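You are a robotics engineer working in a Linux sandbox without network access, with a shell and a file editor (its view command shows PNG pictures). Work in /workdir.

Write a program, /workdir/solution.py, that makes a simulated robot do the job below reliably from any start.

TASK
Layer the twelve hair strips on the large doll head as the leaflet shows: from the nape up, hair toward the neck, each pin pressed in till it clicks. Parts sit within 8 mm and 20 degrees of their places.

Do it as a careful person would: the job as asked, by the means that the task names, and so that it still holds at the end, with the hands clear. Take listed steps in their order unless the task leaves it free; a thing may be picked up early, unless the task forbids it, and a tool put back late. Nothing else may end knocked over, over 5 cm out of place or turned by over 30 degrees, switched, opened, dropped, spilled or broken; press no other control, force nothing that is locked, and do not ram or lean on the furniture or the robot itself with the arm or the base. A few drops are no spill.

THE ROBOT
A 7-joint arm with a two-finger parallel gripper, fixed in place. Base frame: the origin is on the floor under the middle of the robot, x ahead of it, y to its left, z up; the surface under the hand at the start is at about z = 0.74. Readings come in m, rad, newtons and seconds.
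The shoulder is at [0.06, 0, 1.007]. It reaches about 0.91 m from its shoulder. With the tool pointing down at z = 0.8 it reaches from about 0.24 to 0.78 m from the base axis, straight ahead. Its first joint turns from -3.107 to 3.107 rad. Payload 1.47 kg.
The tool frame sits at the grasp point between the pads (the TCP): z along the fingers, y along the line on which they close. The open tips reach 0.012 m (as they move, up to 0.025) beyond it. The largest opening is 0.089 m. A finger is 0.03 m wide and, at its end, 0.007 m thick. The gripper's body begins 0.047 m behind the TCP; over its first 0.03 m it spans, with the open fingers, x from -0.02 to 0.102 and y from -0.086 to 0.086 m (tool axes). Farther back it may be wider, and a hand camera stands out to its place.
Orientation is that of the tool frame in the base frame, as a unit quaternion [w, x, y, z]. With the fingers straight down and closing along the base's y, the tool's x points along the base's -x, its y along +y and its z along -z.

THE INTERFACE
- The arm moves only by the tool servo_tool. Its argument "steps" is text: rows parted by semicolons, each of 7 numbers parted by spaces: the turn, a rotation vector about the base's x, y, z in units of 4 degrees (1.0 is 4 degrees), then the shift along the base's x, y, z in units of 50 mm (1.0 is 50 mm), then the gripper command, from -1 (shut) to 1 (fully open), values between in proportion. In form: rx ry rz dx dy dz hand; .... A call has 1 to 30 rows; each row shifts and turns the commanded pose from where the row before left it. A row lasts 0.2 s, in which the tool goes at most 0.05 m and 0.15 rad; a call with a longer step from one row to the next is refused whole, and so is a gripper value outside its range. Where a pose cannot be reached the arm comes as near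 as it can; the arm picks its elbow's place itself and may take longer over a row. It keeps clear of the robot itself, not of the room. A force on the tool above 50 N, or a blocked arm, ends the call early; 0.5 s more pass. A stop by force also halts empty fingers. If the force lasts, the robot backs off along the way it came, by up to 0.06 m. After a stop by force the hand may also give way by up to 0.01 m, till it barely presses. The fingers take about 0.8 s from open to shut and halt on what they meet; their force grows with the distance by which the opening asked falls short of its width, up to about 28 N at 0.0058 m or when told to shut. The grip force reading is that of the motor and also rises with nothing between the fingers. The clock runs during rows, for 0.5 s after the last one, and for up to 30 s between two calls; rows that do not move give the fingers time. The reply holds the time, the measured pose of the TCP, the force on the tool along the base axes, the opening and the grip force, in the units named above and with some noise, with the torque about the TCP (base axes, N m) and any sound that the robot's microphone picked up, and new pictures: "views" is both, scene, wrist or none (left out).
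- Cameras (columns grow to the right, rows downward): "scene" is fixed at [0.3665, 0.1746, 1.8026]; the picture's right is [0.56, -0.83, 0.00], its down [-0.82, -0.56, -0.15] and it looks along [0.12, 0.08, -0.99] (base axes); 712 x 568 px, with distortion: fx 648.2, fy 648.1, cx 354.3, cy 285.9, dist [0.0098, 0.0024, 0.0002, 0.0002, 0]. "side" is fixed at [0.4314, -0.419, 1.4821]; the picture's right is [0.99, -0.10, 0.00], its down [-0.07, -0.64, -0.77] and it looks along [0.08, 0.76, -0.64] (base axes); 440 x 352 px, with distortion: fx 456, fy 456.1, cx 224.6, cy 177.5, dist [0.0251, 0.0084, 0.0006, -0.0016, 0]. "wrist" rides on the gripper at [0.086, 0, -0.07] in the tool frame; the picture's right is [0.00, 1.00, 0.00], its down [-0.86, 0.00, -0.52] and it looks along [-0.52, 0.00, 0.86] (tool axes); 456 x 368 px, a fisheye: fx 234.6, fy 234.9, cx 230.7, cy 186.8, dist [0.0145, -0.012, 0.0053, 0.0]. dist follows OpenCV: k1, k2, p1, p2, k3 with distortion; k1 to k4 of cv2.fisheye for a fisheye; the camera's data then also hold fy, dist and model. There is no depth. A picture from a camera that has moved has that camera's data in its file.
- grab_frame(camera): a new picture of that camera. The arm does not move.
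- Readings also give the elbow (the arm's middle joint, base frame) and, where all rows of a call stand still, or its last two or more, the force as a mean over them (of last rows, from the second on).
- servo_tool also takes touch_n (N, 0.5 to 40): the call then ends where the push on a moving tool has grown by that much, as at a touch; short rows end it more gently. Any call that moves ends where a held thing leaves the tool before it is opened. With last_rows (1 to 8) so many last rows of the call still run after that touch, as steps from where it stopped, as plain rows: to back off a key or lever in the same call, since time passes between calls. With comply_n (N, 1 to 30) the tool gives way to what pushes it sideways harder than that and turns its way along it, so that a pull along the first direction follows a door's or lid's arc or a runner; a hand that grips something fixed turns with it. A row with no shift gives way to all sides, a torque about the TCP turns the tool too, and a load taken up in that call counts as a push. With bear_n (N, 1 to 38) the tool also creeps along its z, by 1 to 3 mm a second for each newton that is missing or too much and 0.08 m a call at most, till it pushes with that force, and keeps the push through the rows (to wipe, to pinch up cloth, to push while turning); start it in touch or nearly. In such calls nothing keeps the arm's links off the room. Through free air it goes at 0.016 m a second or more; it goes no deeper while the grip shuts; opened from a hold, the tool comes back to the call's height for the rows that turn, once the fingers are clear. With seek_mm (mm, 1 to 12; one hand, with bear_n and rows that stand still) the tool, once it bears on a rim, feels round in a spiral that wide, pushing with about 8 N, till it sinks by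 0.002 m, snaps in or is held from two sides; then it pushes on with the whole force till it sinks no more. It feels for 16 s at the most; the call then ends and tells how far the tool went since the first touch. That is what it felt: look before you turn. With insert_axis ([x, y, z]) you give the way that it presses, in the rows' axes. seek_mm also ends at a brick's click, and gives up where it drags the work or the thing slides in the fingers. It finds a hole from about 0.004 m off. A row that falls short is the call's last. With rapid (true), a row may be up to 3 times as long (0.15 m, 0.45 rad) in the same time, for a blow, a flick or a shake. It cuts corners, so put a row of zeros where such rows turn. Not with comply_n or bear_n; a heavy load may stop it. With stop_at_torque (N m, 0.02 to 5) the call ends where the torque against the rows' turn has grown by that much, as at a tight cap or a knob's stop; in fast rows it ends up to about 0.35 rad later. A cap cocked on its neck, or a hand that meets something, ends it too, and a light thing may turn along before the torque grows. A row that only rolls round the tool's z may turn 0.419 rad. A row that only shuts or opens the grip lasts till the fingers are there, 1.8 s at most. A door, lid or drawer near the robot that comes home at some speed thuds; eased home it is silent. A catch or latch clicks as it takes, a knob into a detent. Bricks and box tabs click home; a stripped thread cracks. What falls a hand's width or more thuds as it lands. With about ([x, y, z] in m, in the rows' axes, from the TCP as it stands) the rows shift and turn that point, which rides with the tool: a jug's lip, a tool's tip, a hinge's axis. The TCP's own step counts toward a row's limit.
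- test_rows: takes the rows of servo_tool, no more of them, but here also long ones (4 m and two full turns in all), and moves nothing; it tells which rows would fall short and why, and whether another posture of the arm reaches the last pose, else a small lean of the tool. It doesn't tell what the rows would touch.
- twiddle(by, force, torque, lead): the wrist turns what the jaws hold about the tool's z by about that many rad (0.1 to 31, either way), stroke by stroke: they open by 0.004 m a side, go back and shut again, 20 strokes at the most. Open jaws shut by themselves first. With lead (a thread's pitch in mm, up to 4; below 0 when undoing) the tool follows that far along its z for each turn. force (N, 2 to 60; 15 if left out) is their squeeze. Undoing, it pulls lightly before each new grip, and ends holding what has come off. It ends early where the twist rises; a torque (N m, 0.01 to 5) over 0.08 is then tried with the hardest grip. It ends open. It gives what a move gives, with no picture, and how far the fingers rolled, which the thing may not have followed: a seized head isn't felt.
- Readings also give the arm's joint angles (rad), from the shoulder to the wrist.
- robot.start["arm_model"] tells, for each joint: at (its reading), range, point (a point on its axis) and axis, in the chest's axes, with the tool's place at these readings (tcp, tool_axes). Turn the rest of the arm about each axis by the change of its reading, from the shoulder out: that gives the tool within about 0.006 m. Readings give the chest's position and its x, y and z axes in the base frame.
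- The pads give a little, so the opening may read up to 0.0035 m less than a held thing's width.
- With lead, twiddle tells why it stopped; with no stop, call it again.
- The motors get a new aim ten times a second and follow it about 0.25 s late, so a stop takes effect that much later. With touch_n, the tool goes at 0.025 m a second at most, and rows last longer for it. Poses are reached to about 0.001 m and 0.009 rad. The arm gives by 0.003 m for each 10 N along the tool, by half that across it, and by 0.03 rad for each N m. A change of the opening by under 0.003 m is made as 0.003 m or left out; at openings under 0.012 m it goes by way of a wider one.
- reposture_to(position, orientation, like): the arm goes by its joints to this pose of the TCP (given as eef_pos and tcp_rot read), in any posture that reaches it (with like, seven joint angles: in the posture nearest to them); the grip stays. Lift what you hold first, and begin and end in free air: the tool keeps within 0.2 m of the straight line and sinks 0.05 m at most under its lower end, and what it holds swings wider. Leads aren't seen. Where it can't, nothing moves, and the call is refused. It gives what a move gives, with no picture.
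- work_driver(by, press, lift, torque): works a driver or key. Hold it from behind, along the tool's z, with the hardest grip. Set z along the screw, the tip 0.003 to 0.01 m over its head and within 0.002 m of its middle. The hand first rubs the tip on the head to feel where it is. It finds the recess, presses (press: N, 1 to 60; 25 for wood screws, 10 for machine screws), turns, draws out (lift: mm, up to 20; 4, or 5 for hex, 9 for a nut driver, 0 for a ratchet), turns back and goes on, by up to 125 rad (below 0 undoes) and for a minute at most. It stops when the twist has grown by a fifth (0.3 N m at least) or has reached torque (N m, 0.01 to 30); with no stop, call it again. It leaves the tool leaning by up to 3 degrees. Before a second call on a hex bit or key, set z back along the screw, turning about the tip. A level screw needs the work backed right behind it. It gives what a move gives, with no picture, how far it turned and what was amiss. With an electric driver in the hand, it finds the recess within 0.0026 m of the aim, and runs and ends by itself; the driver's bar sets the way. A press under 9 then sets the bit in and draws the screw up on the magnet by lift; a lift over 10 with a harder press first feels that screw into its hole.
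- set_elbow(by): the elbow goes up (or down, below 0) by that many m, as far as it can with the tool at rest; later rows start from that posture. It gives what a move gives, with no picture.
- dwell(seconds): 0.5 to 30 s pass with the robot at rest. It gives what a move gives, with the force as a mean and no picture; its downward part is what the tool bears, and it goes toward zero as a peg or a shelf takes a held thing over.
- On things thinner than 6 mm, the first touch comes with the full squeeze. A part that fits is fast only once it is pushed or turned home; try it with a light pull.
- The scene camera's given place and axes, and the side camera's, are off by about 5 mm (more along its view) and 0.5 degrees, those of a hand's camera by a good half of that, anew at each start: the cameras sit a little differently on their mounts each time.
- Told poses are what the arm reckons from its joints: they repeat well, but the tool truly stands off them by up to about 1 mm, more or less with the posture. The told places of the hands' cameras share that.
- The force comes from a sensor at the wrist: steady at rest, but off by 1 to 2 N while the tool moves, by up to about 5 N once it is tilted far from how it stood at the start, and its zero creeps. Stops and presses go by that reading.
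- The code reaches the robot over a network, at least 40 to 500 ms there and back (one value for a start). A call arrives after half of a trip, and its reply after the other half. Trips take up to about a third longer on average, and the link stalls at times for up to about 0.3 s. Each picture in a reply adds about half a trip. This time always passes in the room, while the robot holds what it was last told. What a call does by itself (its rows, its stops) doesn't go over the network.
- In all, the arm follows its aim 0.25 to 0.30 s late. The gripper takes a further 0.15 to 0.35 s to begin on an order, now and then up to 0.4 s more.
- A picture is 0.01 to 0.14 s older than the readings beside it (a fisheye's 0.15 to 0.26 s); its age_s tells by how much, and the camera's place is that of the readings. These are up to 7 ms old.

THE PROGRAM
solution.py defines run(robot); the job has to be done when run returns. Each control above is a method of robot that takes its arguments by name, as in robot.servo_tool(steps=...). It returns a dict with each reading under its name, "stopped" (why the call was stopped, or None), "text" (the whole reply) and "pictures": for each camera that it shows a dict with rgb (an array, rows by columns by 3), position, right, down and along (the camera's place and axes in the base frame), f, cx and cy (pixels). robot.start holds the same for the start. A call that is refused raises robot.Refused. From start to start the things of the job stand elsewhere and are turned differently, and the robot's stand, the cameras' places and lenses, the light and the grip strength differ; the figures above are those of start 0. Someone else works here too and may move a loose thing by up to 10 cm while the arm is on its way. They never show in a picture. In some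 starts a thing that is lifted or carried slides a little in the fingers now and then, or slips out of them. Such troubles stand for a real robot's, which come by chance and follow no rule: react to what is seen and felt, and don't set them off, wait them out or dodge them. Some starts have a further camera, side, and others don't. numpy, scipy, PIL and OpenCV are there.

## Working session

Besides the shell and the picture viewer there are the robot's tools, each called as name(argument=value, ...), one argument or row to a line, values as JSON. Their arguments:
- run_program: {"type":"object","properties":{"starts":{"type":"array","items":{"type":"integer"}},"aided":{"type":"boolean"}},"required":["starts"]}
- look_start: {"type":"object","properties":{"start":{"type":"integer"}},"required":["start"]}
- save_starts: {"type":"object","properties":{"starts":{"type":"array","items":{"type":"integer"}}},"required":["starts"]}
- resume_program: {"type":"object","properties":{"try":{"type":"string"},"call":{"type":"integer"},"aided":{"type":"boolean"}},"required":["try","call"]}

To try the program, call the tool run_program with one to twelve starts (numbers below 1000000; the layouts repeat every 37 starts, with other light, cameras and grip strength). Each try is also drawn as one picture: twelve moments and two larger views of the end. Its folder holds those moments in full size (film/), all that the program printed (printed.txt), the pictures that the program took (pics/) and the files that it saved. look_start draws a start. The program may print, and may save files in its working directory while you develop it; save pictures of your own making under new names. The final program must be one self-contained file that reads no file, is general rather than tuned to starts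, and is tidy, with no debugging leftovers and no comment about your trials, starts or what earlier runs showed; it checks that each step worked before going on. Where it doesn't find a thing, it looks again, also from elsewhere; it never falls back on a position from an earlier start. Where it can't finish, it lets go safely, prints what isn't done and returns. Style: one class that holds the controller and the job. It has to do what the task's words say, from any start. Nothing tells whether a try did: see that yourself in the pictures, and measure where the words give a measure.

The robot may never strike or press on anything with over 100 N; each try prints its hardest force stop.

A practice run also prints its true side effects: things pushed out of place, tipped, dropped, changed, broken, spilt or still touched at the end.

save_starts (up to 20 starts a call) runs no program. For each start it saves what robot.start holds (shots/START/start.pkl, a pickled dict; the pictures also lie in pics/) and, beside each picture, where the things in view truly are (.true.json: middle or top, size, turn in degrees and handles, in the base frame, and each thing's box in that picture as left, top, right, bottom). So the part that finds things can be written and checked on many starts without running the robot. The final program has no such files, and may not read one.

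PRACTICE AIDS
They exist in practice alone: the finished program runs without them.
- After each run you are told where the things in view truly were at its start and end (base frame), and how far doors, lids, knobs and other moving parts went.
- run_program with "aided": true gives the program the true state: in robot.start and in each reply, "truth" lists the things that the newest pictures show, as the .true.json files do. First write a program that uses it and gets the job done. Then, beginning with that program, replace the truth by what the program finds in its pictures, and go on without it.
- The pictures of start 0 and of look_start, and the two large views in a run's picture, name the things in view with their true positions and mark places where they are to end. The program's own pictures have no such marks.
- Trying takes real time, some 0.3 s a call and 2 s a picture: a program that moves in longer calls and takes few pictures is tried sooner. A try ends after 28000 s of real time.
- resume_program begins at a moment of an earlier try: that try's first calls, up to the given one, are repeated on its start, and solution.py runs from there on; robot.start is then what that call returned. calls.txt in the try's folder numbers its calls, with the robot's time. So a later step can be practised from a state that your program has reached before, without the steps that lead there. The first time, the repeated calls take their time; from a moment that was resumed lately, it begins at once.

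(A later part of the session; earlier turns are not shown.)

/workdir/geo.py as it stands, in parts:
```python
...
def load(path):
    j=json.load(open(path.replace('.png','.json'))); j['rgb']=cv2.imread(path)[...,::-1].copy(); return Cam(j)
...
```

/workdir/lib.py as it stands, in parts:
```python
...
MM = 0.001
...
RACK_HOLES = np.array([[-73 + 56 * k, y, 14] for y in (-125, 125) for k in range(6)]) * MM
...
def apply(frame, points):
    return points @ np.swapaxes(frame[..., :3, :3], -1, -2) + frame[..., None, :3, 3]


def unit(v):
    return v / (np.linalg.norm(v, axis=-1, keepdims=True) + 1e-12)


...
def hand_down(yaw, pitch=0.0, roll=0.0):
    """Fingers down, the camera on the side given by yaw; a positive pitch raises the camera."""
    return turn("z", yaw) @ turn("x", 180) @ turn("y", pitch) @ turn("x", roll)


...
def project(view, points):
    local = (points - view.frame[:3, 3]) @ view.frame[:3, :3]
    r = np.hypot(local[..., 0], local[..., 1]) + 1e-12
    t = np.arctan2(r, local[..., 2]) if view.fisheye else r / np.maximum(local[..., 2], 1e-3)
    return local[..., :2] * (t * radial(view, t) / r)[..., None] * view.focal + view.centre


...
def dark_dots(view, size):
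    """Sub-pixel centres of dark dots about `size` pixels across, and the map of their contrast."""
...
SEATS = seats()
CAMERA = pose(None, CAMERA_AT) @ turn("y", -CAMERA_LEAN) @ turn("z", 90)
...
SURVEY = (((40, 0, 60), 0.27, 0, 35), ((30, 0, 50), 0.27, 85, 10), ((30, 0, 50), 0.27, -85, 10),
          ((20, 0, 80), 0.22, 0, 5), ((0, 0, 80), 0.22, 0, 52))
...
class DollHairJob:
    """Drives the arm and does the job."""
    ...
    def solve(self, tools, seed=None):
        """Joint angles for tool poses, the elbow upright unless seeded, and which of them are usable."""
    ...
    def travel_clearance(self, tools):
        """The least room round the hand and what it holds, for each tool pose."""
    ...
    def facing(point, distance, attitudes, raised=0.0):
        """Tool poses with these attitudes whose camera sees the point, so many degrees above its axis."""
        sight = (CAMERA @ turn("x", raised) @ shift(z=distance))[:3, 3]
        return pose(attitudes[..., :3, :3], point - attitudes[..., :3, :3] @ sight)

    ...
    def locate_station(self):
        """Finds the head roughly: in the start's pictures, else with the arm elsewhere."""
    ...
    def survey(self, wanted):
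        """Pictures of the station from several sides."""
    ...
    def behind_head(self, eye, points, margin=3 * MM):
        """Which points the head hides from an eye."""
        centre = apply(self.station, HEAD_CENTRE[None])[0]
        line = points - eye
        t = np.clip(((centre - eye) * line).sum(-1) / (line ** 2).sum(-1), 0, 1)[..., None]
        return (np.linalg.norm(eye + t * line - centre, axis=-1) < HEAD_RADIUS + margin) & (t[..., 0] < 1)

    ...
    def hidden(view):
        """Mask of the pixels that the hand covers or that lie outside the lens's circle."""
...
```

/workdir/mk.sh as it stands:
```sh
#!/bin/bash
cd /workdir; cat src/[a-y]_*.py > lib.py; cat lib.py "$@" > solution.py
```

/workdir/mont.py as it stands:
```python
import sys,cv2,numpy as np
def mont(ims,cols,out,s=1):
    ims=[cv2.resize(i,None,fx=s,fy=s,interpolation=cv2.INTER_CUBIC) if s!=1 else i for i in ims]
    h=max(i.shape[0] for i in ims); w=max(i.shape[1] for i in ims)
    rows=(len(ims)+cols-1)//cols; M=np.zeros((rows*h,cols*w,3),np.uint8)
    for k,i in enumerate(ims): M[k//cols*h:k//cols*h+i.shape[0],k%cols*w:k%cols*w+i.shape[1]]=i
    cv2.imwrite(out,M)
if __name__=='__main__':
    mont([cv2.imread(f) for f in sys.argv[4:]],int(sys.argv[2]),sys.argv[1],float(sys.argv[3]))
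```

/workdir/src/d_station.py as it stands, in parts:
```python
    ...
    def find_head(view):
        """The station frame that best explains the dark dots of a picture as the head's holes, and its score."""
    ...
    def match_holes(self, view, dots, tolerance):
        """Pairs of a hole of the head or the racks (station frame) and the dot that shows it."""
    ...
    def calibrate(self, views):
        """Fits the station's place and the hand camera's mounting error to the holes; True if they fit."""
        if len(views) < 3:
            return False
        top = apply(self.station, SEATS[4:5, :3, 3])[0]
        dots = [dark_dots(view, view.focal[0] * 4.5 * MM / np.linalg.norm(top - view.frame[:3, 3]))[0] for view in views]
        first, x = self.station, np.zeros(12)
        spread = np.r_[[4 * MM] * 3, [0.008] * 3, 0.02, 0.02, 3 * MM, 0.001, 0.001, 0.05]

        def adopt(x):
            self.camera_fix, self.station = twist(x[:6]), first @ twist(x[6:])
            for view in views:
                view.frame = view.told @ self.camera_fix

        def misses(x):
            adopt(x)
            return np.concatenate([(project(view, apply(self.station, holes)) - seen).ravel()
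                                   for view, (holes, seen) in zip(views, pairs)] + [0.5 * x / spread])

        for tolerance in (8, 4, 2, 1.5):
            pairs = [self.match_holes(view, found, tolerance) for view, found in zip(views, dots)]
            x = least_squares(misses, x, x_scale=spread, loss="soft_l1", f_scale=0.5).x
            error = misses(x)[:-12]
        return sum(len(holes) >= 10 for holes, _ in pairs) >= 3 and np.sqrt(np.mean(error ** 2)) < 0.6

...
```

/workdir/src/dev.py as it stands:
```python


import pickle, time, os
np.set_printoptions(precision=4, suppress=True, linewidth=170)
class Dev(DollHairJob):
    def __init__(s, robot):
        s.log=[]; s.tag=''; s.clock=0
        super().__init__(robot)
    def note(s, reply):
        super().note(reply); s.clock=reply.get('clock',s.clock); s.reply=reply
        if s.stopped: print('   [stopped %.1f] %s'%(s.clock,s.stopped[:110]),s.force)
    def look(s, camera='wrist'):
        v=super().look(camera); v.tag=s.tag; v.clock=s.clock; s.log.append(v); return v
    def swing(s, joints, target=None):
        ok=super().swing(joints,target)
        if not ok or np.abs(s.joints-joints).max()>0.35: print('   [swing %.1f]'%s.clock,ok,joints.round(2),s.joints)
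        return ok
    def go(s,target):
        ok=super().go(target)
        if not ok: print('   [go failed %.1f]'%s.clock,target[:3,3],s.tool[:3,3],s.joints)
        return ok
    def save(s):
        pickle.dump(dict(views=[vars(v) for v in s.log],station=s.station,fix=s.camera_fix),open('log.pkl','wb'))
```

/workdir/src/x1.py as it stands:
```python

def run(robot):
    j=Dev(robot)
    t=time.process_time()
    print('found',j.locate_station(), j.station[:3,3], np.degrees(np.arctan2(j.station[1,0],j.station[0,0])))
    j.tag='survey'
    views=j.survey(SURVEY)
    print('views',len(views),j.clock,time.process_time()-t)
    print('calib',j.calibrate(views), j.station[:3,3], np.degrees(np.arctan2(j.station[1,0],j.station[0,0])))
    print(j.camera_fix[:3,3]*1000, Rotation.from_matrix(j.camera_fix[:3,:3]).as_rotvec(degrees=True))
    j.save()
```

run_program(
  starts=[8,27],
)

```text
start 8: the program ran to its end; ended at 24 s after 12 calls; force stops 0; side effects: none; picture: runs/007_start8/film.png
truly, at the start (base frame, m): pinned hair strip middle [0.512, -0.372, 0.744], turned 106.0 degrees; pinned hair strip middle [0.194, -0.481, 0.751], turned -40.0 degrees; pinned hair strip middle [0.354, -0.21, 0.744], turned 132.0 degrees; pinned hair strip middle [0.308, -0.146, 0.744], turned -131.0 degrees; pinned hair strip middle [0.393, -0.445, 0.744], turned 77.0 degrees; pinned hair strip middle [0.05, -0.489, 0.751], turned -91.0 degrees; pinned hair strip middle [0.098, -0.382, 0.751], turned -9.0 degrees; pinned hair strip middle [0.023, -0.408, 0.751], turned 50.0 degrees; pinned hair strip middle [0.335, -0.491, 0.744], turned 119.0 degrees; pinned hair strip middle [0.131, -0.584, 0.744], turned -21.0 degrees; pinned hair strip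 middle [0.301, -0.437, 0.744], turned 0.0 degrees; pinned hair strip middle [0.286, -0.563, 0.751], turned -54.0 degrees; cracked eye middle [-0.028, -0.594, 0.757], turned -135.0 degrees
truly, at the end (base frame, m): pinned hair strip middle [0.512, -0.372, 0.744], turned 106.0 degrees; pinned hair strip middle [0.194, -0.481, 0.751], turned -40.0 degrees; pinned hair strip middle [0.354, -0.21, 0.744], turned 132.0 degrees; pinned hair strip middle [0.308, -0.146, 0.744], turned -131.0 degrees; pinned hair strip middle [0.393, -0.445, 0.744], turned 77.0 degrees; pinned hair strip middle [0.05, -0.489, 0.751], turned -91.0 degrees; pinned hair strip middle [0.098, -0.382, 0.751], turned -9.0 degrees; pinned hair strip middle [0.023, -0.408, 0.751], turned 50.0 degrees; pinned hair strip middle [0.335, -0.491, 0.744], turned 119.0 degrees; pinned hair strip middle [0.131, -0.584, 0.744], turned -21.0 degrees; pinned hair strip middle [0.301, -0.437, 0.744], turned 0.0 degrees; pinned hair strip middle [0.286, -0.563, 0.751], turned -54.0 degrees; doll eye box middle [0.357, -0.117, 0.748], turned -51.0 degrees; lace card middle [0.436, -0.193, 0.748], turned -42.0 degrees; cracked eye middle [-0.028, -0.594, 0.757], turned -135.0 degrees; doll hairbrush middle [0.524, -0.284, 0.748], turned -47.0 degrees
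found True [ 0.2098 -0.3677  0.74  ] -45.00000000000002
   [swing 23.2] True [-1.26 -0.91 -0.22  3.11  0.69  0.41 -1.24] [-1.524 -0.873  0.087  3.072  1.051  0.572 -1.47 ]
views 5 23.2 1.389802688
calib False [ 0.2047 -0.375   0.7372] -45.180821356628485
[ 2.7979 -1.5621  2.5079] [ 0.2476 -0.5133 -0.2349]

start 27: the program ran to its end; ended at 18 s after 11 calls; force stops 0; side effects: none; picture: runs/007_start27/film.png
truly, at the start (base frame, m): pinned hair strip middle [0.199, 0.583, 0.748], turned -15.0 degrees; pinned hair strip middle [0.251, 0.656, 0.744], turned 29.0 degrees; pinned hair strip middle [0.212, 0.371, 0.748], turned -37.0 degrees; pinned hair strip middle [0.231, 0.514, 0.744], turned -11.0 degrees; pinned hair strip middle [0.106, 0.582, 0.748], turned 35.0 degrees; pinned hair strip middle [0.091, 0.657, 0.744], turned -176.0 degrees; pinned hair strip middle [0.482, 0.411, 0.751], turned -66.0 degrees; pinned hair strip middle [0.291, 0.585, 0.744], turned -65.0 degrees; pinned hair strip middle [0.374, 0.351, 0.744], turned 88.0 degrees; pinned hair strip middle [0.498, 0.495, 0.751], turned -54.0 degrees; pinned hair strip middle [0.329, 0.658, 0.744], turned 167.0 degrees; pinned hair strip middle [0.36, 0.57, 0.744], turned 68.0 degrees
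truly, at the end (base frame, m): pinned hair strip middle [0.199, 0.583, 0.748], turned -15.0 degrees; pinned hair strip middle [0.251, 0.656, 0.744], turned 29.0 degrees; pinned hair strip middle [0.212, 0.371, 0.748], turned -37.0 degrees; pinned hair strip middle [0.231, 0.514, 0.744], turned -11.0 degrees; pinned hair strip middle [0.106, 0.582, 0.748], turned 35.0 degrees; pinned hair strip middle [0.091, 0.657, 0.744], turned -176.0 degrees; pinned hair strip middle [0.482, 0.411, 0.751], turned -66.0 degrees; pinned hair strip middle [0.291, 0.585, 0.744], turned -65.0 degrees; pinned hair strip middle [0.374, 0.351, 0.744], turned 88.0 degrees; pinned hair strip middle [0.498, 0.495, 0.751], turned -54.0 degrees; pinned hair strip middle [0.329, 0.658, 0.744], turned 167.0 degrees; pinned hair strip middle [0.36, 0.57, 0.744], turned 68.0 degrees; doll eye box middle [0.03, 0.385, 0.748], turned 84.0 degrees; lace card middle [0.028, 0.495, 0.748], turned 93.0 degrees; cracked eye middle [0.64, 0.45, 0.757], turned 0.0 degrees; doll hairbrush middle [0.03, 0.621, 0.748], turned 88.0 degrees
found True [0.3079 0.4517 0.74  ] 89.99999999999999
views 5 17.4 1.34975681
calib True [0.3015 0.4594 0.74  ] 89.65072626133106
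[-1.615  -0.4118 -3.9745] [-0.1081  0.0168  0.2406]
```

```bash
cd /workdir; cat > dv.py <<'EOF'
import pickle, sys, cv2, numpy as np, json
from lib import *
from mont import mont
np.set_printoptions(precision=4, suppress=True, linewidth=170)
def loadlog(run):
    L=pickle.load(open(f'runs/{run}/log.pkl','rb')); L['views']=[SimpleNamespace(**v) for v in L['views']]; return L
def offline(start,L=None):
    st=pickle.load(open(f'shots/{start%37}/start.pkl','rb'))
    j=DollHairJob(SimpleNamespace(start=st))
    if L: j.station=L['station']; j.camera_fix=L['fix']
    return j
def bgr(v,g=1.0): return np.ascontiguousarray((255*(v.rgb[...,::-1]/255.)**g).astype(np.uint8))
def dots(im,px,col=(0,255,0),s=1,r=2):
    for p in np.reshape(px,(-1,2)):
        if np.abs(p).max()<1e4: cv2.circle(im,tuple(np.round(((p+0.5)*s-0.5)*16).astype(int).tolist()),int(r*16),col,1,cv2.LINE_AA,4)
EOF
cat > t9.py <<'EOF'
from dv import *
ims=[]
for run,st in (('007_start8',8),):
    L=loadlog(run); j=offline(st,L)
    for v in L['views']:
        im=bgr(v); h=j.hidden(v); im[cv2.morphologyEx(h,cv2.MORPH_GRADIENT,np.ones((2,2)))>0]=(255,0,0)
        dots(im,project(v,apply(j.station,np.vstack([SEATS[:,:3,3],RACK_HOLES]))),r=4)
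        ims.append(im)
mont(ims,3,'v/a.png',1.3)
EOF
python3 t9.py
```

```text
(no output)
```

View /workdir/v/a.png

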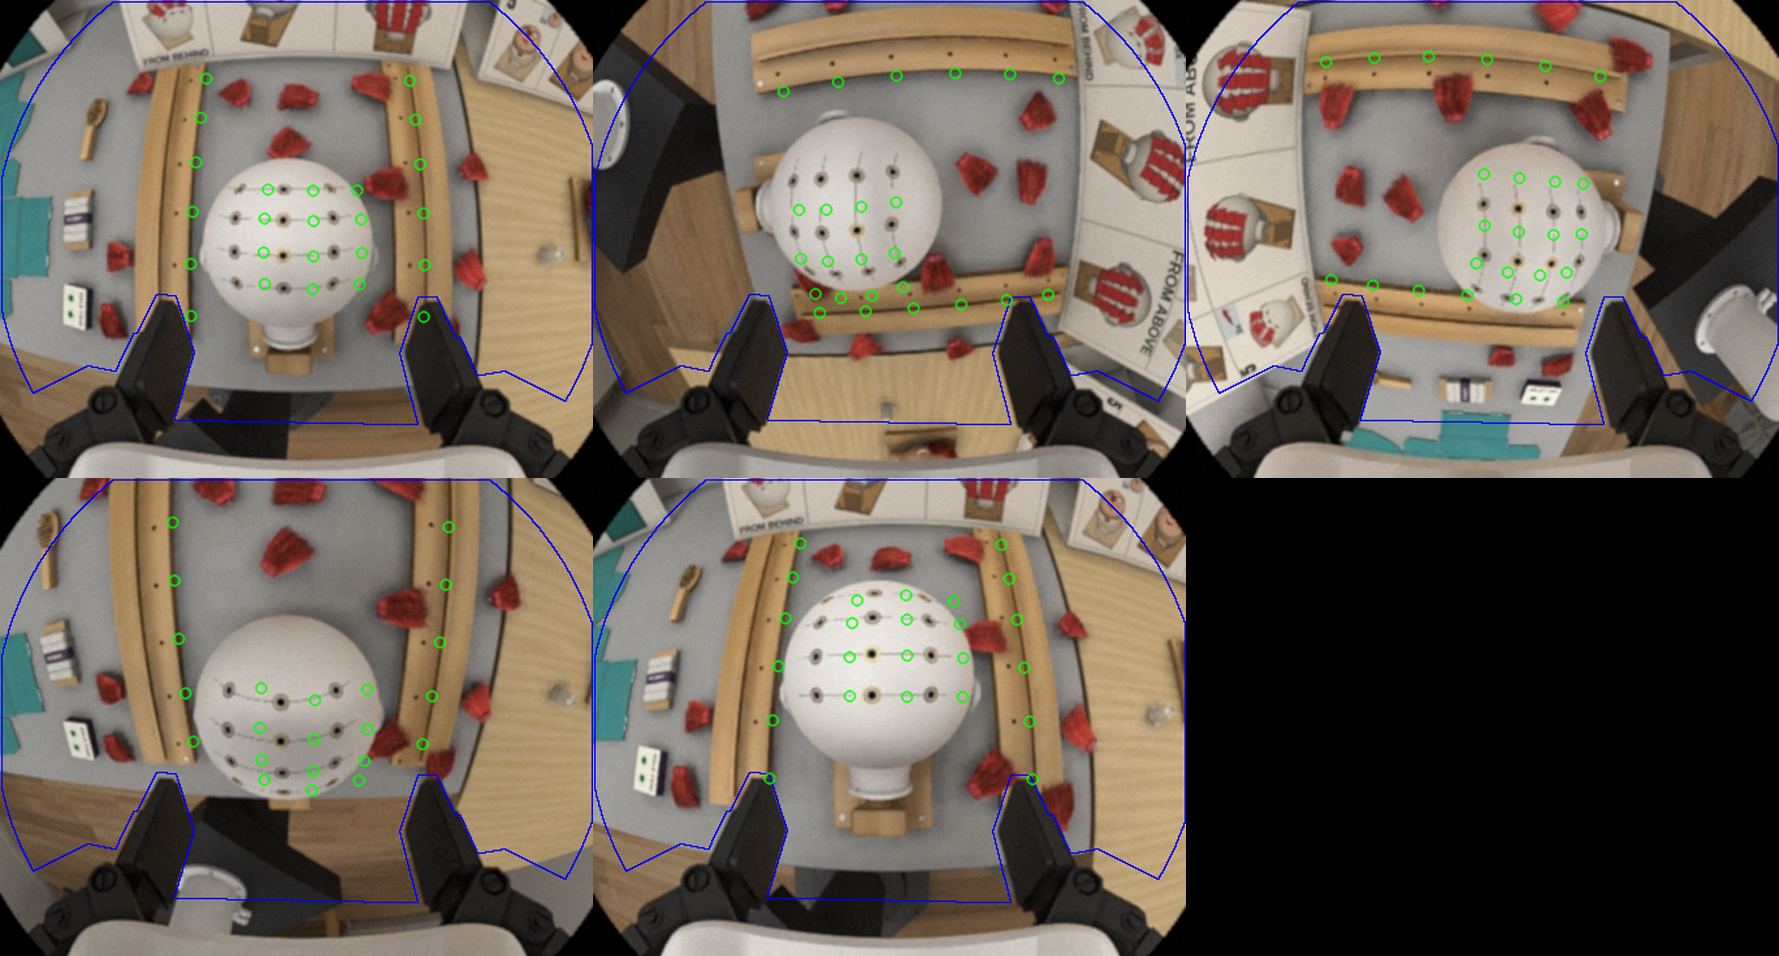

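```bash
cd /workdir; python3 - <<'EOF'
import re
s=open('src/d_station.py').read()
s=s.replace("""        if len(views) < 3:
            return False
        top =""","""        if len(views) < 3:
            return False
        frame, score = max(map(self.find_head, views), key=lambda found: found[1])
        if score < 0.2:
            return False
        self.station = frame
        top =""")
open('src/d_station.py','w').write(s)
EOF
./mk.sh src/dev.py src/x1.py
cat > t9.py <<'EOF'
from dv import *
import time
ims=[]
for run,st in (('007_start8',8),('007_start27',27)):
    L=loadlog(run); j=offline(st,L); V=L['views']
    for v in V: v.frame=v.told; f,s=j.find_head(v); print(f[:3,3],round(s,2),np.degrees(np.arctan2(f[1,0],f[0,0])))
    t=time.time(); print(j.calibrate(V),time.time()-t,j.station[:3,3],np.degrees(np.arctan2(j.station[1,0],j.station[0,0])),j.camera_fix[:3,3]*1000, Rotation.from_matrix(j.camera_fix[:3,:3]).as_rotvec(degrees=True))
    top = apply(j.station, SEATS[4:5, :3, 3])[0]
    for v in V:
        d=dark_dots(v, v.focal[0] * 4.5 * MM / np.linalg.norm(top - v.frame[:3, 3]))[0]
        h,s=j.match_holes(v,d,3); e=project(v,apply(j.station,h))-s; hd=h[:,2]>0.05
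        print(hd.sum(),(~hd).sum(),np.sqrt((e[hd]**2).mean()).round(2),np.sqrt((e[~hd]**2).mean()).round(2),e[hd].mean(0),e[~hd].mean(0))
    L['station']=j.station; L['fix']=j.camera_fix; L['views']=[vars(v) for v in V]; pickle.dump(L,open(f'runs/{run}/log.pkl','wb'))
    for v in V:
        im=bgr(v)
        dots(im,project(v,apply(j.station,np.vstack([SEATS[:,:3,3],RACK_HOLES]))),r=4)
        if st==27: ims.append(im)
mont(ims,3,'v/a.png',1.3)
EOF
python3 t9.py
```

```text
[ 0.2164 -0.3602  0.74  ] 0.38 -45.00000000000002
[ 0.2153 -0.3618  0.74  ] 0.37 -45.00000000000002
[ 0.2181 -0.3603  0.74  ] 0.37 -45.00000000000002
[ 0.216  -0.3599  0.74  ] 0.35 -45.00000000000002
[ 0.2166 -0.3602  0.74  ] 0.35 -45.00000000000002
True 1.4605543613433838 [ 0.2157 -0.3604  0.7401] -44.91427270660003 [ 1.2474 -1.3797  1.7327] [ 0.021  -0.2277 -0.1013]
10 5 0.27 0.31 [0.0474 0.2601] [ 0.2045 -0.0207]
9 6 0.22 0.3 [-0.0767  0.0288] [0.1483 0.146 ]
8 6 0.22 0.32 [0.1542 0.0087] [-0.2701 -0.0311]
8 8 0.22 0.43 [-0.1549  0.0493] [-0.1491 -0.3251]
8 2 0.19 0.19 [ 0.0452 -0.1793] [-0.0464 -0.2331]
[0.3035 0.4606 0.74  ] 0.38 89.99999999999999
[0.3025 0.4632 0.74  ] 0.34 89.99999999999999
[0.302  0.4598 0.74  ] 0.35 89.99999999999999
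[0.3319 0.4648 0.74  ] 0.2 -81.00000000000001
[0.3037 0.459  0.74  ] 0.29 87.0
True 1.4981648921966553 [0.3015 0.4594 0.7398] 89.71096080245324 [-1.5117 -0.3204 -3.7918] [-0.0794  0.006   0.1748]
10 7 0.27 0.4 [-0.3022  0.0205] [0.0025 0.0328]
8 9 0.33 0.33 [-0.1757 -0.3602] [ 0.0055 -0.0723]
8 7 0.23 0.46 [-0.1779 -0.0481] [-0.4983  0.2346]
8 10 0.79 0.34 [0.9353 0.5437] [ 0.1677 -0.1317]
6 4 0.1 0.37 [0.066  0.0053] [0.4422 0.0893]
```

View /workdir/v/a.png

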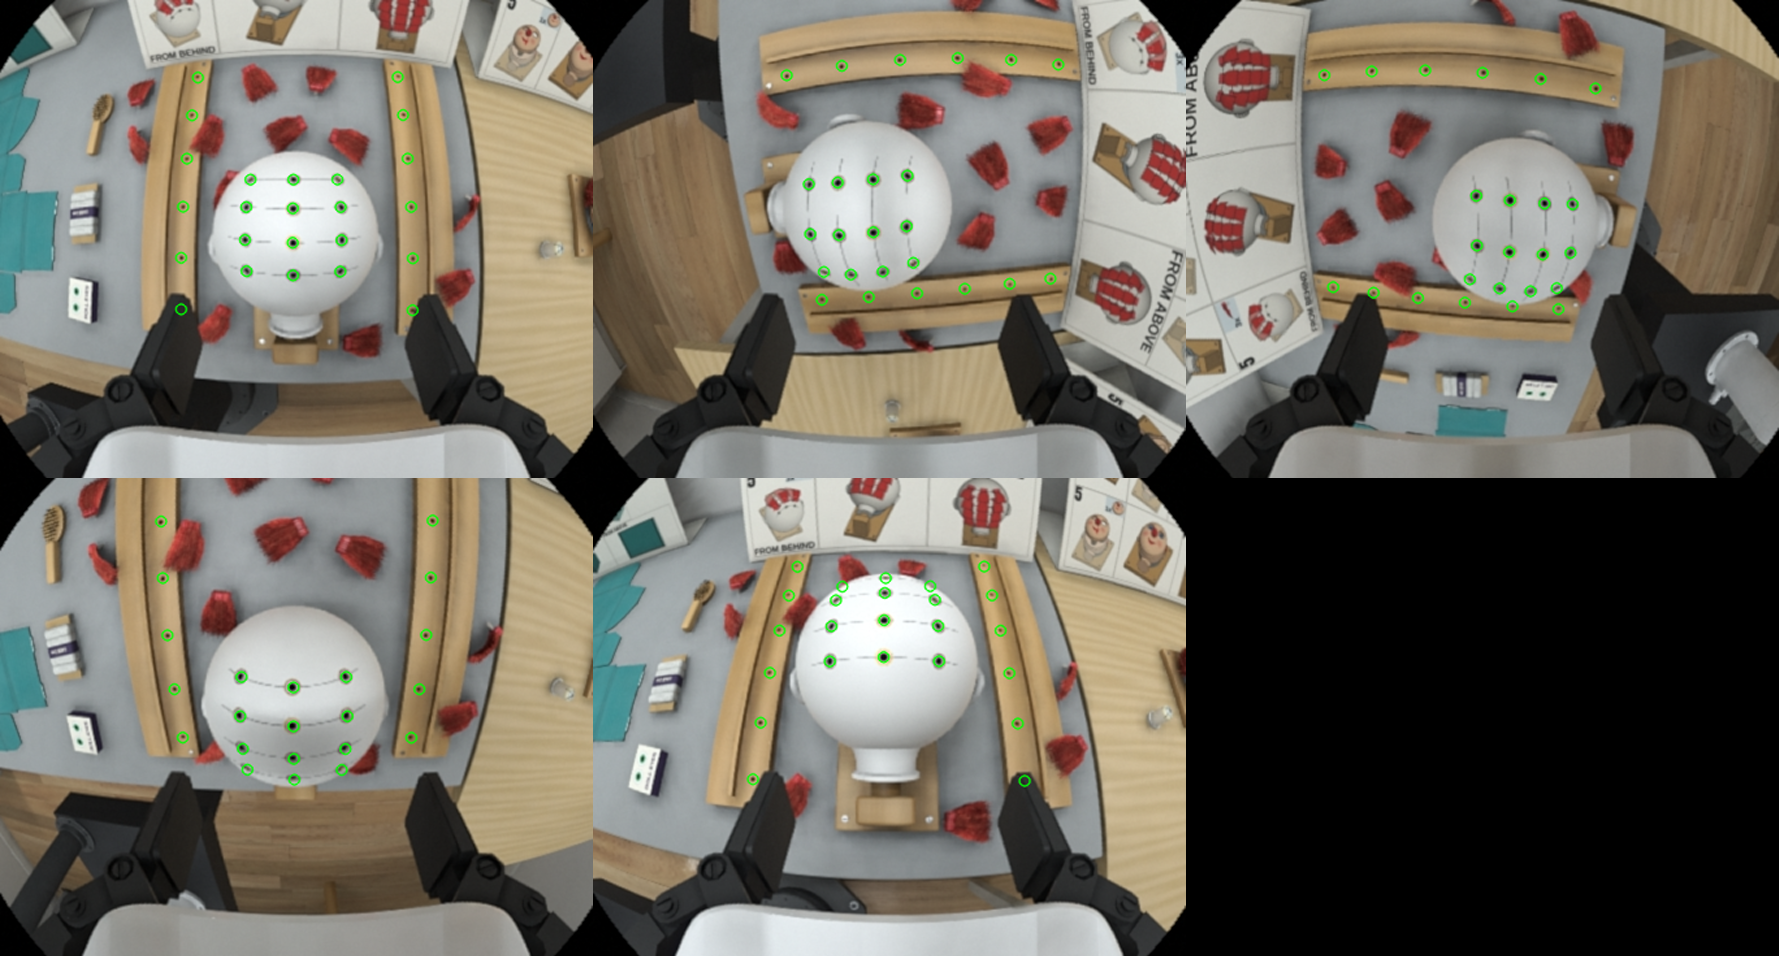

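```bash
cd /workdir; python3 - <<'EOF'
import json
for s in (8,27,14):
    d=json.load(open(f'shots/{s}/pics/000_scene.true.json'))
    print(s)
    for t in d['things']:
        if 'strip' in t['name']: print('  ',t['centre'],t['yaw'],t['tilt'],t['foot_top_z'])
EOF
cat > src/x2.py <<'EOF'

def run(robot):
    j=Dev(robot)
    j.locate_station()
    j.tag='survey'
    views=j.survey(SURVEY)
    print('calib',j.calibrate(views), j.station[:3,3], np.degrees(np.arctan2(j.station[1,0],j.station[0,0])))
    P=[(0.482,0.411,0.751),(0.498,0.495,0.751),(0.199,0.583,0.748),(0.106,0.582,0.748),(0.231,0.514,0.744)] if j.station[1,3]>0 else [(0.05,-0.489,0.751),(0.194,-0.481,0.751),(0.335,-0.491,0.744)]
    for n,p in enumerate(P):
        j.tag='s%d'%n; p=np.array(p)
        for yaw,pitch in ((0,0),(60,15),(120,15),(180,0),(-120,15),(-60,15),(0,50),(90,-25),(-90,-25)):
            opts=np.array(list(product((0,-20,20),(0,-10,10,-20,20),(0.11,0.13,0.15,0.18),(10,20,32))))
            opts=opts[np.argsort(np.abs(opts)@[0.3,0.5,400,0.1],kind='stable')]
            tools=np.array([j.facing(p,d,j.station@hand_down(yaw+dy,pitch+dp),r) for dy,dp,d,r in opts])
            ok=(j.travel_clearance(tools)>0.025)&~np.array([j.behind_head((t@CAMERA)[:3,3],p[None],0.03)[0] for t in tools])
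            tools=tools[ok][:40]
            if not len(tools): continue
            tools=tools[j.solve(tools)[1]]
            if any(j.go(t) for t in tools[:2]): j.look()
    j.save()
EOF
./mk.sh src/dev.py src/x2.py
```

```text
8
   [0.512, -0.372, 0.744] 106.0 18 [0.727, 0.762]
   [0.194, -0.481, 0.751] -40.0 2 [0.74, 0.762]
   [0.354, -0.21, 0.744] 132.0 18 [0.727, 0.762]
   [0.308, -0.146, 0.744] -131.0 18 [0.727, 0.762]
   [0.393, -0.445, 0.744] 77.0 18 [0.727, 0.762]
   [0.05, -0.489, 0.751] -91.0 171 [0.737, 0.764]
   [0.098, -0.382, 0.751] -9.0 2 [0.74, 0.762]
   [0.023, -0.408, 0.751] 50.0 2 [0.74, 0.762]
   [0.335, -0.491, 0.744] 119.0 18 [0.727, 0.762]
   [0.131, -0.584, 0.744] -21.0 18 [0.727, 0.762]
   [0.301, -0.437, 0.744] 0.0 18 [0.727, 0.762]
   [0.286, -0.563, 0.751] -54.0 2 [0.74, 0.762]
27
   [0.199, 0.583, 0.748] -15.0 47 [0.73, 0.766]
   [0.251, 0.656, 0.744] 29.0 18 [0.727, 0.762]
   [0.212, 0.371, 0.748] -37.0 47 [0.73, 0.766]
   [0.231, 0.514, 0.744] -11.0 18 [0.727, 0.762]
   [0.106, 0.582, 0.748] 35.0 47 [0.73, 0.766]
   [0.091, 0.657, 0.744] -176.0 18 [0.727, 0.762]
   [0.482, 0.411, 0.751] -66.0 2 [0.74, 0.762]
   [0.291, 0.585, 0.744] -65.0 18 [0.727, 0.762]
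   [0.374, 0.351, 0.744] 88.0 18 [0.727, 0.762]
   [0.498, 0.495, 0.751] -54.0 74 [0.733, 0.769]
   [0.329, 0.658, 0.744] 167.0 18 [0.727, 0.762]
   [0.36, 0.57, 0.744] 68.0 18 [0.727, 0.762]
14
   [0.637, 0.338, 0.744] 133.0 18 [0.727, 0.762]
   [0.408, 0.482, 0.744] -165.0 18 [0.727, 0.762]
   [0.432, 0.421, 0.756] -135.0 2 [0.745, 0.768]
   [0.37, 0.267, 0.744] 83.0 18 [0.727, 0.762]
   [0.313, 0.229, 0.744] -24.0 18 [0.727, 0.762]
   [0.461, 0.09, 0.744] 56.0 18 [0.727, 0.762]
   [0.513, 0.132, 0.751] 40.0 2 [0.74, 0.762]
   [0.612, 0.086, 0.744] 28.0 18 [0.727, 0.762]
   [0.597, 0.241, 0.751] 44.0 2 [0.74, 0.762]
   [0.732, 0.215, 0.74] -81.0 6 [0.727, 0.753]
   [0.488, 0.348, 0.744] -100.0 18 [0.727, 0.762]
   [0.715, 0.296, 0.756] 45.0 2 [0.745, 0.768]
```

run_program(
  starts=[8,27],
)

```text
start 8: the program ran to its end; ended at 186 s after 112 calls; force stops 0; side effects: none; picture: runs/008_start8/film.png
truly, at the start (base frame, m): pinned hair strip middle [0.512, -0.372, 0.744], turned 106.0 degrees; pinned hair strip middle [0.194, -0.481, 0.751], turned -40.0 degrees; pinned hair strip middle [0.354, -0.21, 0.744], turned 132.0 degrees; pinned hair strip middle [0.308, -0.146, 0.744], turned -131.0 degrees; pinned hair strip middle [0.393, -0.445, 0.744], turned 77.0 degrees; pinned hair strip middle [0.05, -0.489, 0.751], turned -91.0 degrees; pinned hair strip middle [0.098, -0.382, 0.751], turned -9.0 degrees; pinned hair strip middle [0.023, -0.408, 0.751], turned 50.0 degrees; pinned hair strip middle [0.335, -0.491, 0.744], turned 119.0 degrees; pinned hair strip middle [0.131, -0.584, 0.744], turned -21.0 degrees; pinned hair strip middle [0.301, -0.437, 0.744], turned 0.0 degrees; pinned hair strip middle [0.286, -0.563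, 0.751], turned -54.0 degrees; cracked eye middle [-0.028, -0.594, 0.757], turned -135.0 degrees
truly, at the end (base frame, m): pinned hair strip middle [0.512, -0.372, 0.744], turned 106.0 degrees; pinned hair strip middle [0.194, -0.481, 0.751], turned -40.0 degrees; pinned hair strip middle [0.354, -0.21, 0.744], turned 132.0 degrees; pinned hair strip middle [0.308, -0.146, 0.744], turned -131.0 degrees; pinned hair strip middle [0.393, -0.445, 0.744], turned 77.0 degrees; pinned hair strip middle [0.05, -0.489, 0.751], turned -91.0 degrees; pinned hair strip middle [0.098, -0.382, 0.751], turned -9.0 degrees; pinned hair strip middle [0.023, -0.408, 0.751], turned 50.0 degrees; pinned hair strip middle [0.335, -0.491, 0.744], turned 119.0 degrees; pinned hair strip middle [0.131, -0.584, 0.744], turned -21.0 degrees; pinned hair strip middle [0.301, -0.437, 0.744], turned 0.0 degrees; pinned hair strip middle [0.286, -0.563, 0.751], turned -54.0 degrees; leaflet middle [0.455, -0.6, 0.873], turned -135.0 degrees; doll hairbrush middle [0.524, -0.284, 0.748], turned -47.0 degrees; lace card middle [0.436, -0.193, 0.748], turned -42.0 degrees; doll eye box middle [0.357, -0.117, 0.748], turned -51.0 degrees
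   [swing 23.1] True [-1.26 -0.91 -0.22  3.11  0.69  0.41 -1.24] [-1.515 -0.869  0.077  3.072  1.049  0.567 -1.471]
calib True [ 0.2158 -0.3602  0.74  ] -45.0066270262489

start 27: the program ran to its end; ended at 249 s after 167 calls; force stops 0; side effects: none; picture: runs/008_start27/film.png
truly, at the start (base frame, m): pinned hair strip middle [0.199, 0.583, 0.748], turned -15.0 degrees; pinned hair strip middle [0.251, 0.656, 0.744], turned 29.0 degrees; pinned hair strip middle [0.212, 0.371, 0.748], turned -37.0 degrees; pinned hair strip middle [0.231, 0.514, 0.744], turned -11.0 degrees; pinned hair strip middle [0.106, 0.582, 0.748], turned 35.0 degrees; pinned hair strip middle [0.091, 0.657, 0.744], turned -176.0 degrees; pinned hair strip middle [0.482, 0.411, 0.751], turned -66.0 degrees; pinned hair strip middle [0.291, 0.585, 0.744], turned -65.0 degrees; pinned hair strip middle [0.374, 0.351, 0.744], turned 88.0 degrees; pinned hair strip middle [0.498, 0.495, 0.751], turned -54.0 degrees; pinned hair strip middle [0.329, 0.658, 0.744], turned 167.0 degrees; pinned hair strip middle [0.36, 0.57, 0.744], turned 68.0 degrees
truly, at the end (base frame, m): pinned hair strip middle [0.199, 0.583, 0.748], turned -15.0 degrees; pinned hair strip middle [0.251, 0.656, 0.744], turned 29.0 degrees; pinned hair strip middle [0.212, 0.371, 0.748], turned -37.0 degrees; pinned hair strip middle [0.231, 0.514, 0.744], turned -11.0 degrees; pinned hair strip middle [0.106, 0.582, 0.748], turned 35.0 degrees; pinned hair strip middle [0.091, 0.657, 0.744], turned -176.0 degrees; pinned hair strip middle [0.482, 0.411, 0.751], turned -66.0 degrees; pinned hair strip middle [0.291, 0.585, 0.744], turned -65.0 degrees; pinned hair strip middle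 [0.374, 0.351, 0.744], turned 88.0 degrees; pinned hair strip middle [0.498, 0.495, 0.751], turned -54.0 degrees; pinned hair strip middle [0.329, 0.658, 0.744], turned 167.0 degrees; pinned hair strip middle [0.36, 0.57, 0.744], turned 68.0 degrees; lace card middle [0.028, 0.495, 0.748], turned 93.0 degrees; doll hairbrush middle [0.03, 0.621, 0.748], turned 88.0 degrees; doll eye box middle [0.03, 0.385, 0.748], turned 84.0 degrees; teal mailer right inner wall middle [-0.072, 0.475, 0.741], turned to 0.0 degrees (shut 90.0, open 0.0)
truly, parts that move: teal mailer right inner wall turns from 90 (shut) to 0 (open) degrees: 0 at the start, 0 to 0 on the way, 0 at the end; teal mailer right back ear turns from 90 (shut) to 0 (open) degrees: 0 at the start, 0 to 0 on the way, 0 at the end
calib True [0.3017 0.4593 0.7409] 89.55441705225745
```

```bash
cd /workdir; cat >> dv.py <<'EOF'
def zoom(v,c,half=0.036,n=300,g=0.7):
    a=unit(np.asarray(c)-v.frame[:3,3]); r=unit(np.cross(a,[0,0,1])); d=np.cross(a,r)
    t=np.linspace(-half,half,n); P=np.asarray(c)+t[None,:,None]*r+t[:,None,None]*d
    uv=project(v,P).astype(np.float32)
    im=cv2.remap(bgr(v,g),uv[...,0],uv[...,1],cv2.INTER_CUBIC)
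    def pr(Q):
        q=np.asarray(Q)-v.frame[:3,3]; q=q*(np.linalg.norm(np.asarray(c)-v.frame[:3,3])/(q@a))[...,None]
        return np.stack([q@r,q@d],-1)/half*(n-1)/2+(n-1)/2
    return im,pr
def label(im,t): cv2.putText(im,t,(3,14),0,0.45,(255,0,0),1,cv2.LINE_AA); return im
EOF
cat > t10.py <<'EOF'
from dv import *
PP={'008_start27':[(0.482,0.411,0.751),(0.498,0.495,0.751),(0.199,0.583,0.748),(0.106,0.582,0.748),(0.231,0.514,0.744)],'008_start8':[(0.05,-0.489,0.751),(0.194,-0.481,0.751),(0.335,-0.491,0.744)]}
ims=[]
for run,tags in (('008_start27',(1,)),('008_start8',(0,))):
    L=loadlog(run)
    for k,v in enumerate(L['views']):
        if v.tag[1:].isdigit() and int(v.tag[1:]) in tags:
            p=PP[run][int(v.tag[1:])]; d=v.frame[:3,3]-p
            ims.append(label(zoom(v,p,0.034,330)[0],'%d d%.0f el%.0f az%.0f'%(k,np.linalg.norm(d)*1e3,np.degrees(np.arcsin(unit(d)[2])),np.degrees(np.arctan2(d[1],d[0])))))
mont(ims,6,'v/a.png')
EOF
python3 t10.py
```

```text
(no output)
```

View /workdir/v/a.png

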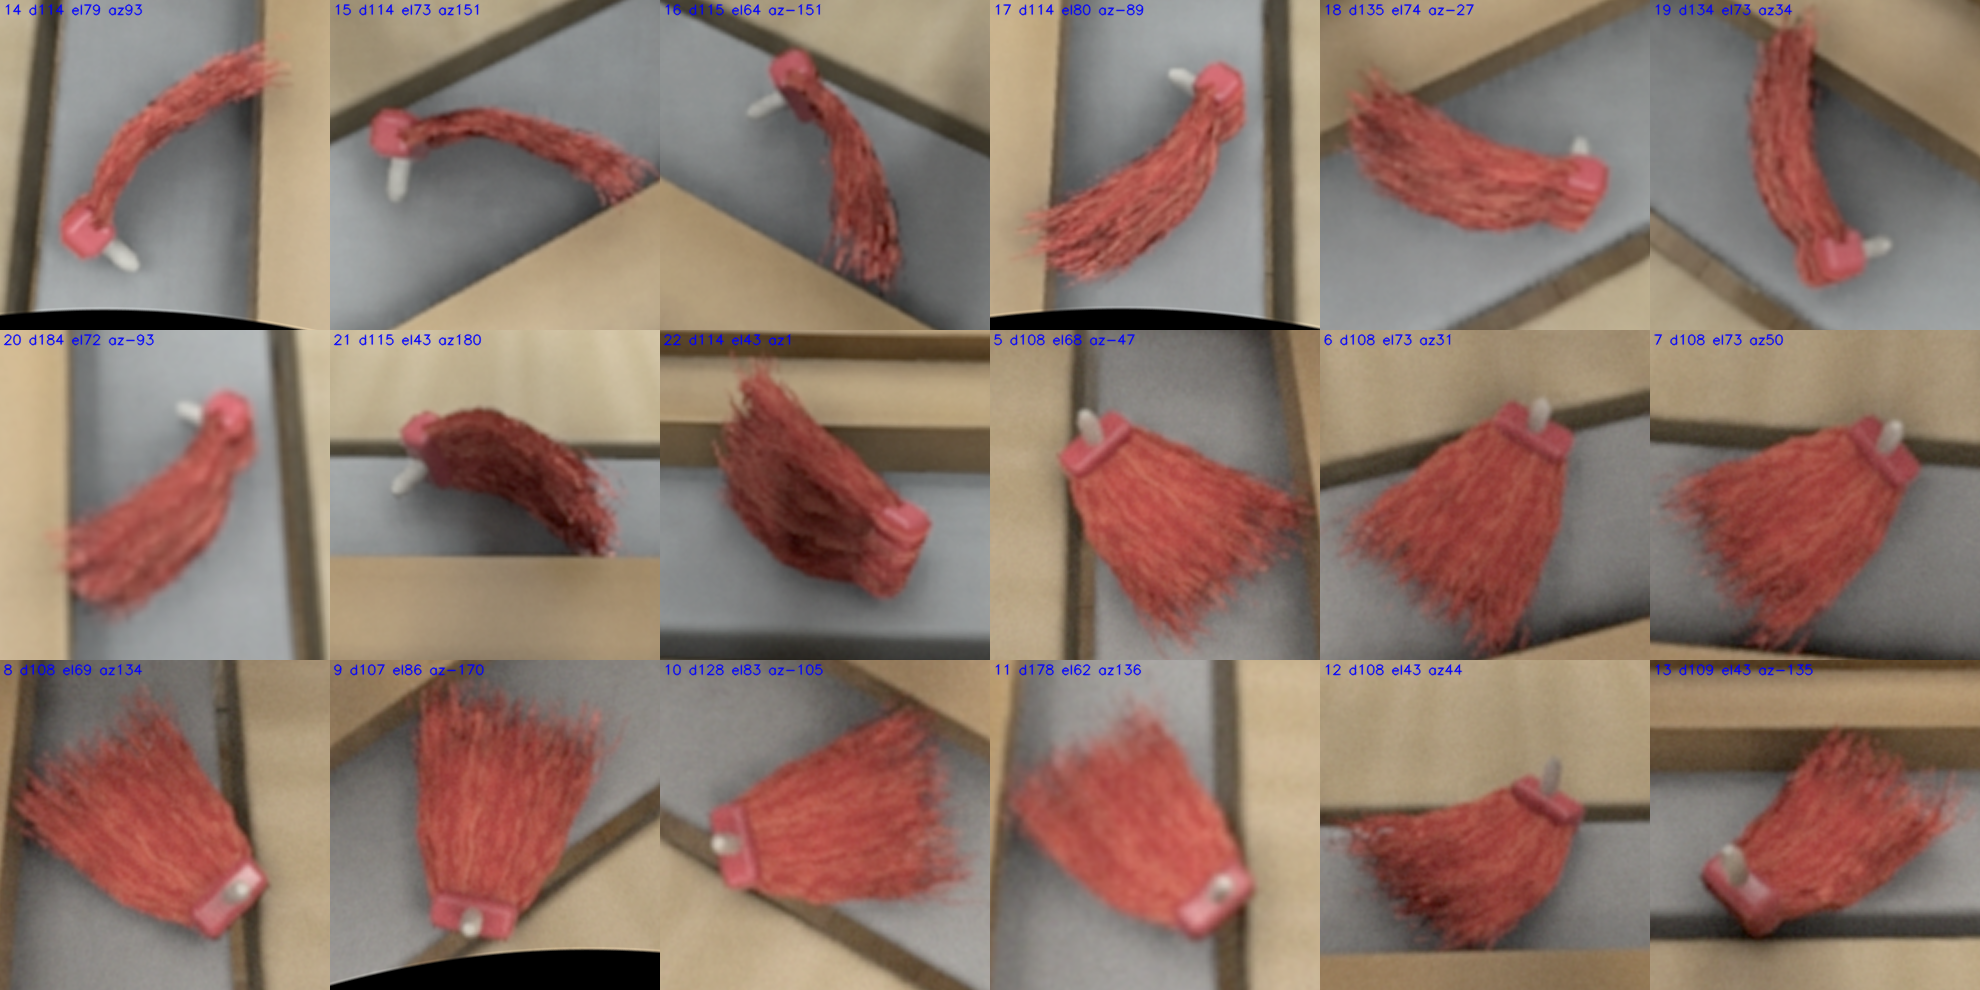

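```bash
cd /workdir; sed -i "s/(('008_start27',(1,)),('008_start8',(0,)))/(('008_start27',(0,2,4)),)/; s/0.034,330/0.034,220/; s/mont(ims,6/mont(ims,9/" t10.py; python3 t10.py
```

```text
(no output)
```

View /workdir/v/a.png

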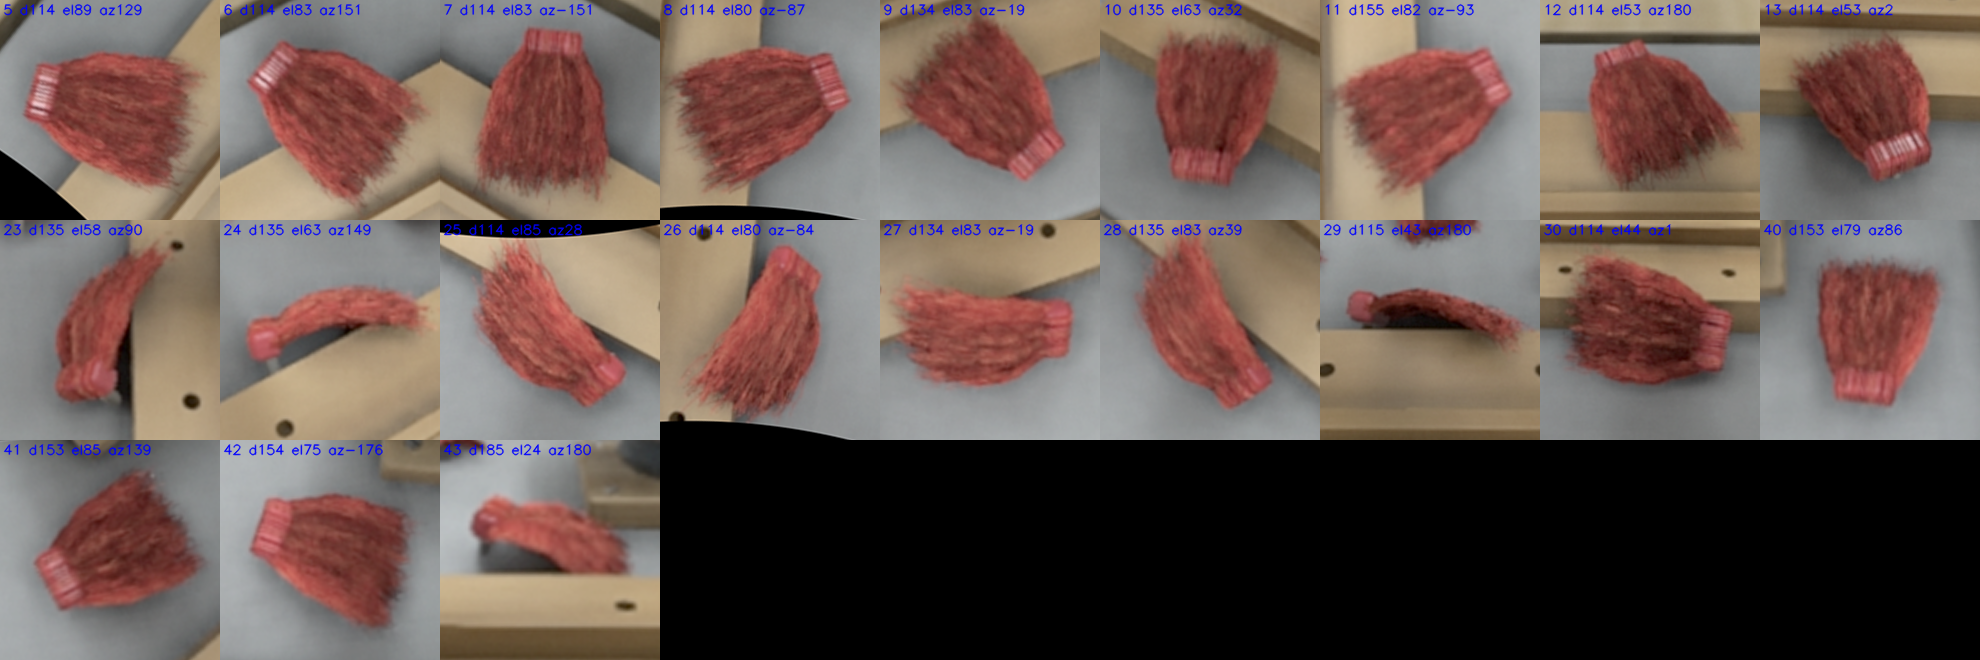

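```bash
cd /workdir; cat > t11.py <<'EOF'
from dv import *
PP={'008_start27':[(0.482,0.411,0.751),(0.498,0.495,0.751),(0.199,0.583,0.748),(0.106,0.582,0.748),(0.231,0.514,0.744)],'008_start8':[(0.05,-0.489,0.751),(0.194,-0.481,0.751),(0.335,-0.491,0.744)]}
ims=[]
for run,ks in (('008_start27',(5,12,21,22,29,43)),('008_start8',(8,9,13,15))):
    L=loadlog(run)
    for k in ks:
        v=L['views'][k]; p=PP[run][int(v.tag[1:])]
        im=zoom(v,p,0.036,300,1.0)[0]; f=im.astype(np.float32); B,G,R=f[...,0],f[...,1],f[...,2]
        out=(255*(im/255.)**0.7).astype(np.uint8)
        for m,col in (((R-G)/(R+G+12)>0.27,(255,0,0)),((R-G-0.5*(G-B))/(R+G+12)>0.17,(0,255,0))):
            cv2.drawContours(out,cv2.findContours(m.astype(np.uint8),cv2.RETR_LIST,cv2.CHAIN_APPROX_NONE)[0],-1,col,1)
        ims.append(out)
mont(ims,5,'v/a.png')
v=loadlog('008_start8')['views'][1]; f=v.rgb.astype(np.float32); R,G,B=f[...,0],f[...,1],f[...,2]
m=(R-G-0.5*(G-B))/(R+G+12); print(np.histogram(m,np.arange(-0.1,0.6,0.03))[0])
v=loadlog('008_start27')['views'][1]; f=v.rgb.astype(np.float32); R,G,B=f[...,0],f[...,1],f[...,2]
m=(R-G-0.5*(G-B))/(R+G+12); print(np.histogram(m,np.arange(-0.1,0.6,0.03))[0])
EOF
python3 t11.py
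```

```text
[  131   260  3063 93532 40006 20324  1387   702   561   430   432   391   335   390   436   646  1363  1611   999   406    54     3     1]
[  114   280 61200 60966 34571  1422   566   530   420   366   379   346   371   425   634  1344  1794  1206   614   103     2     2     0]
```

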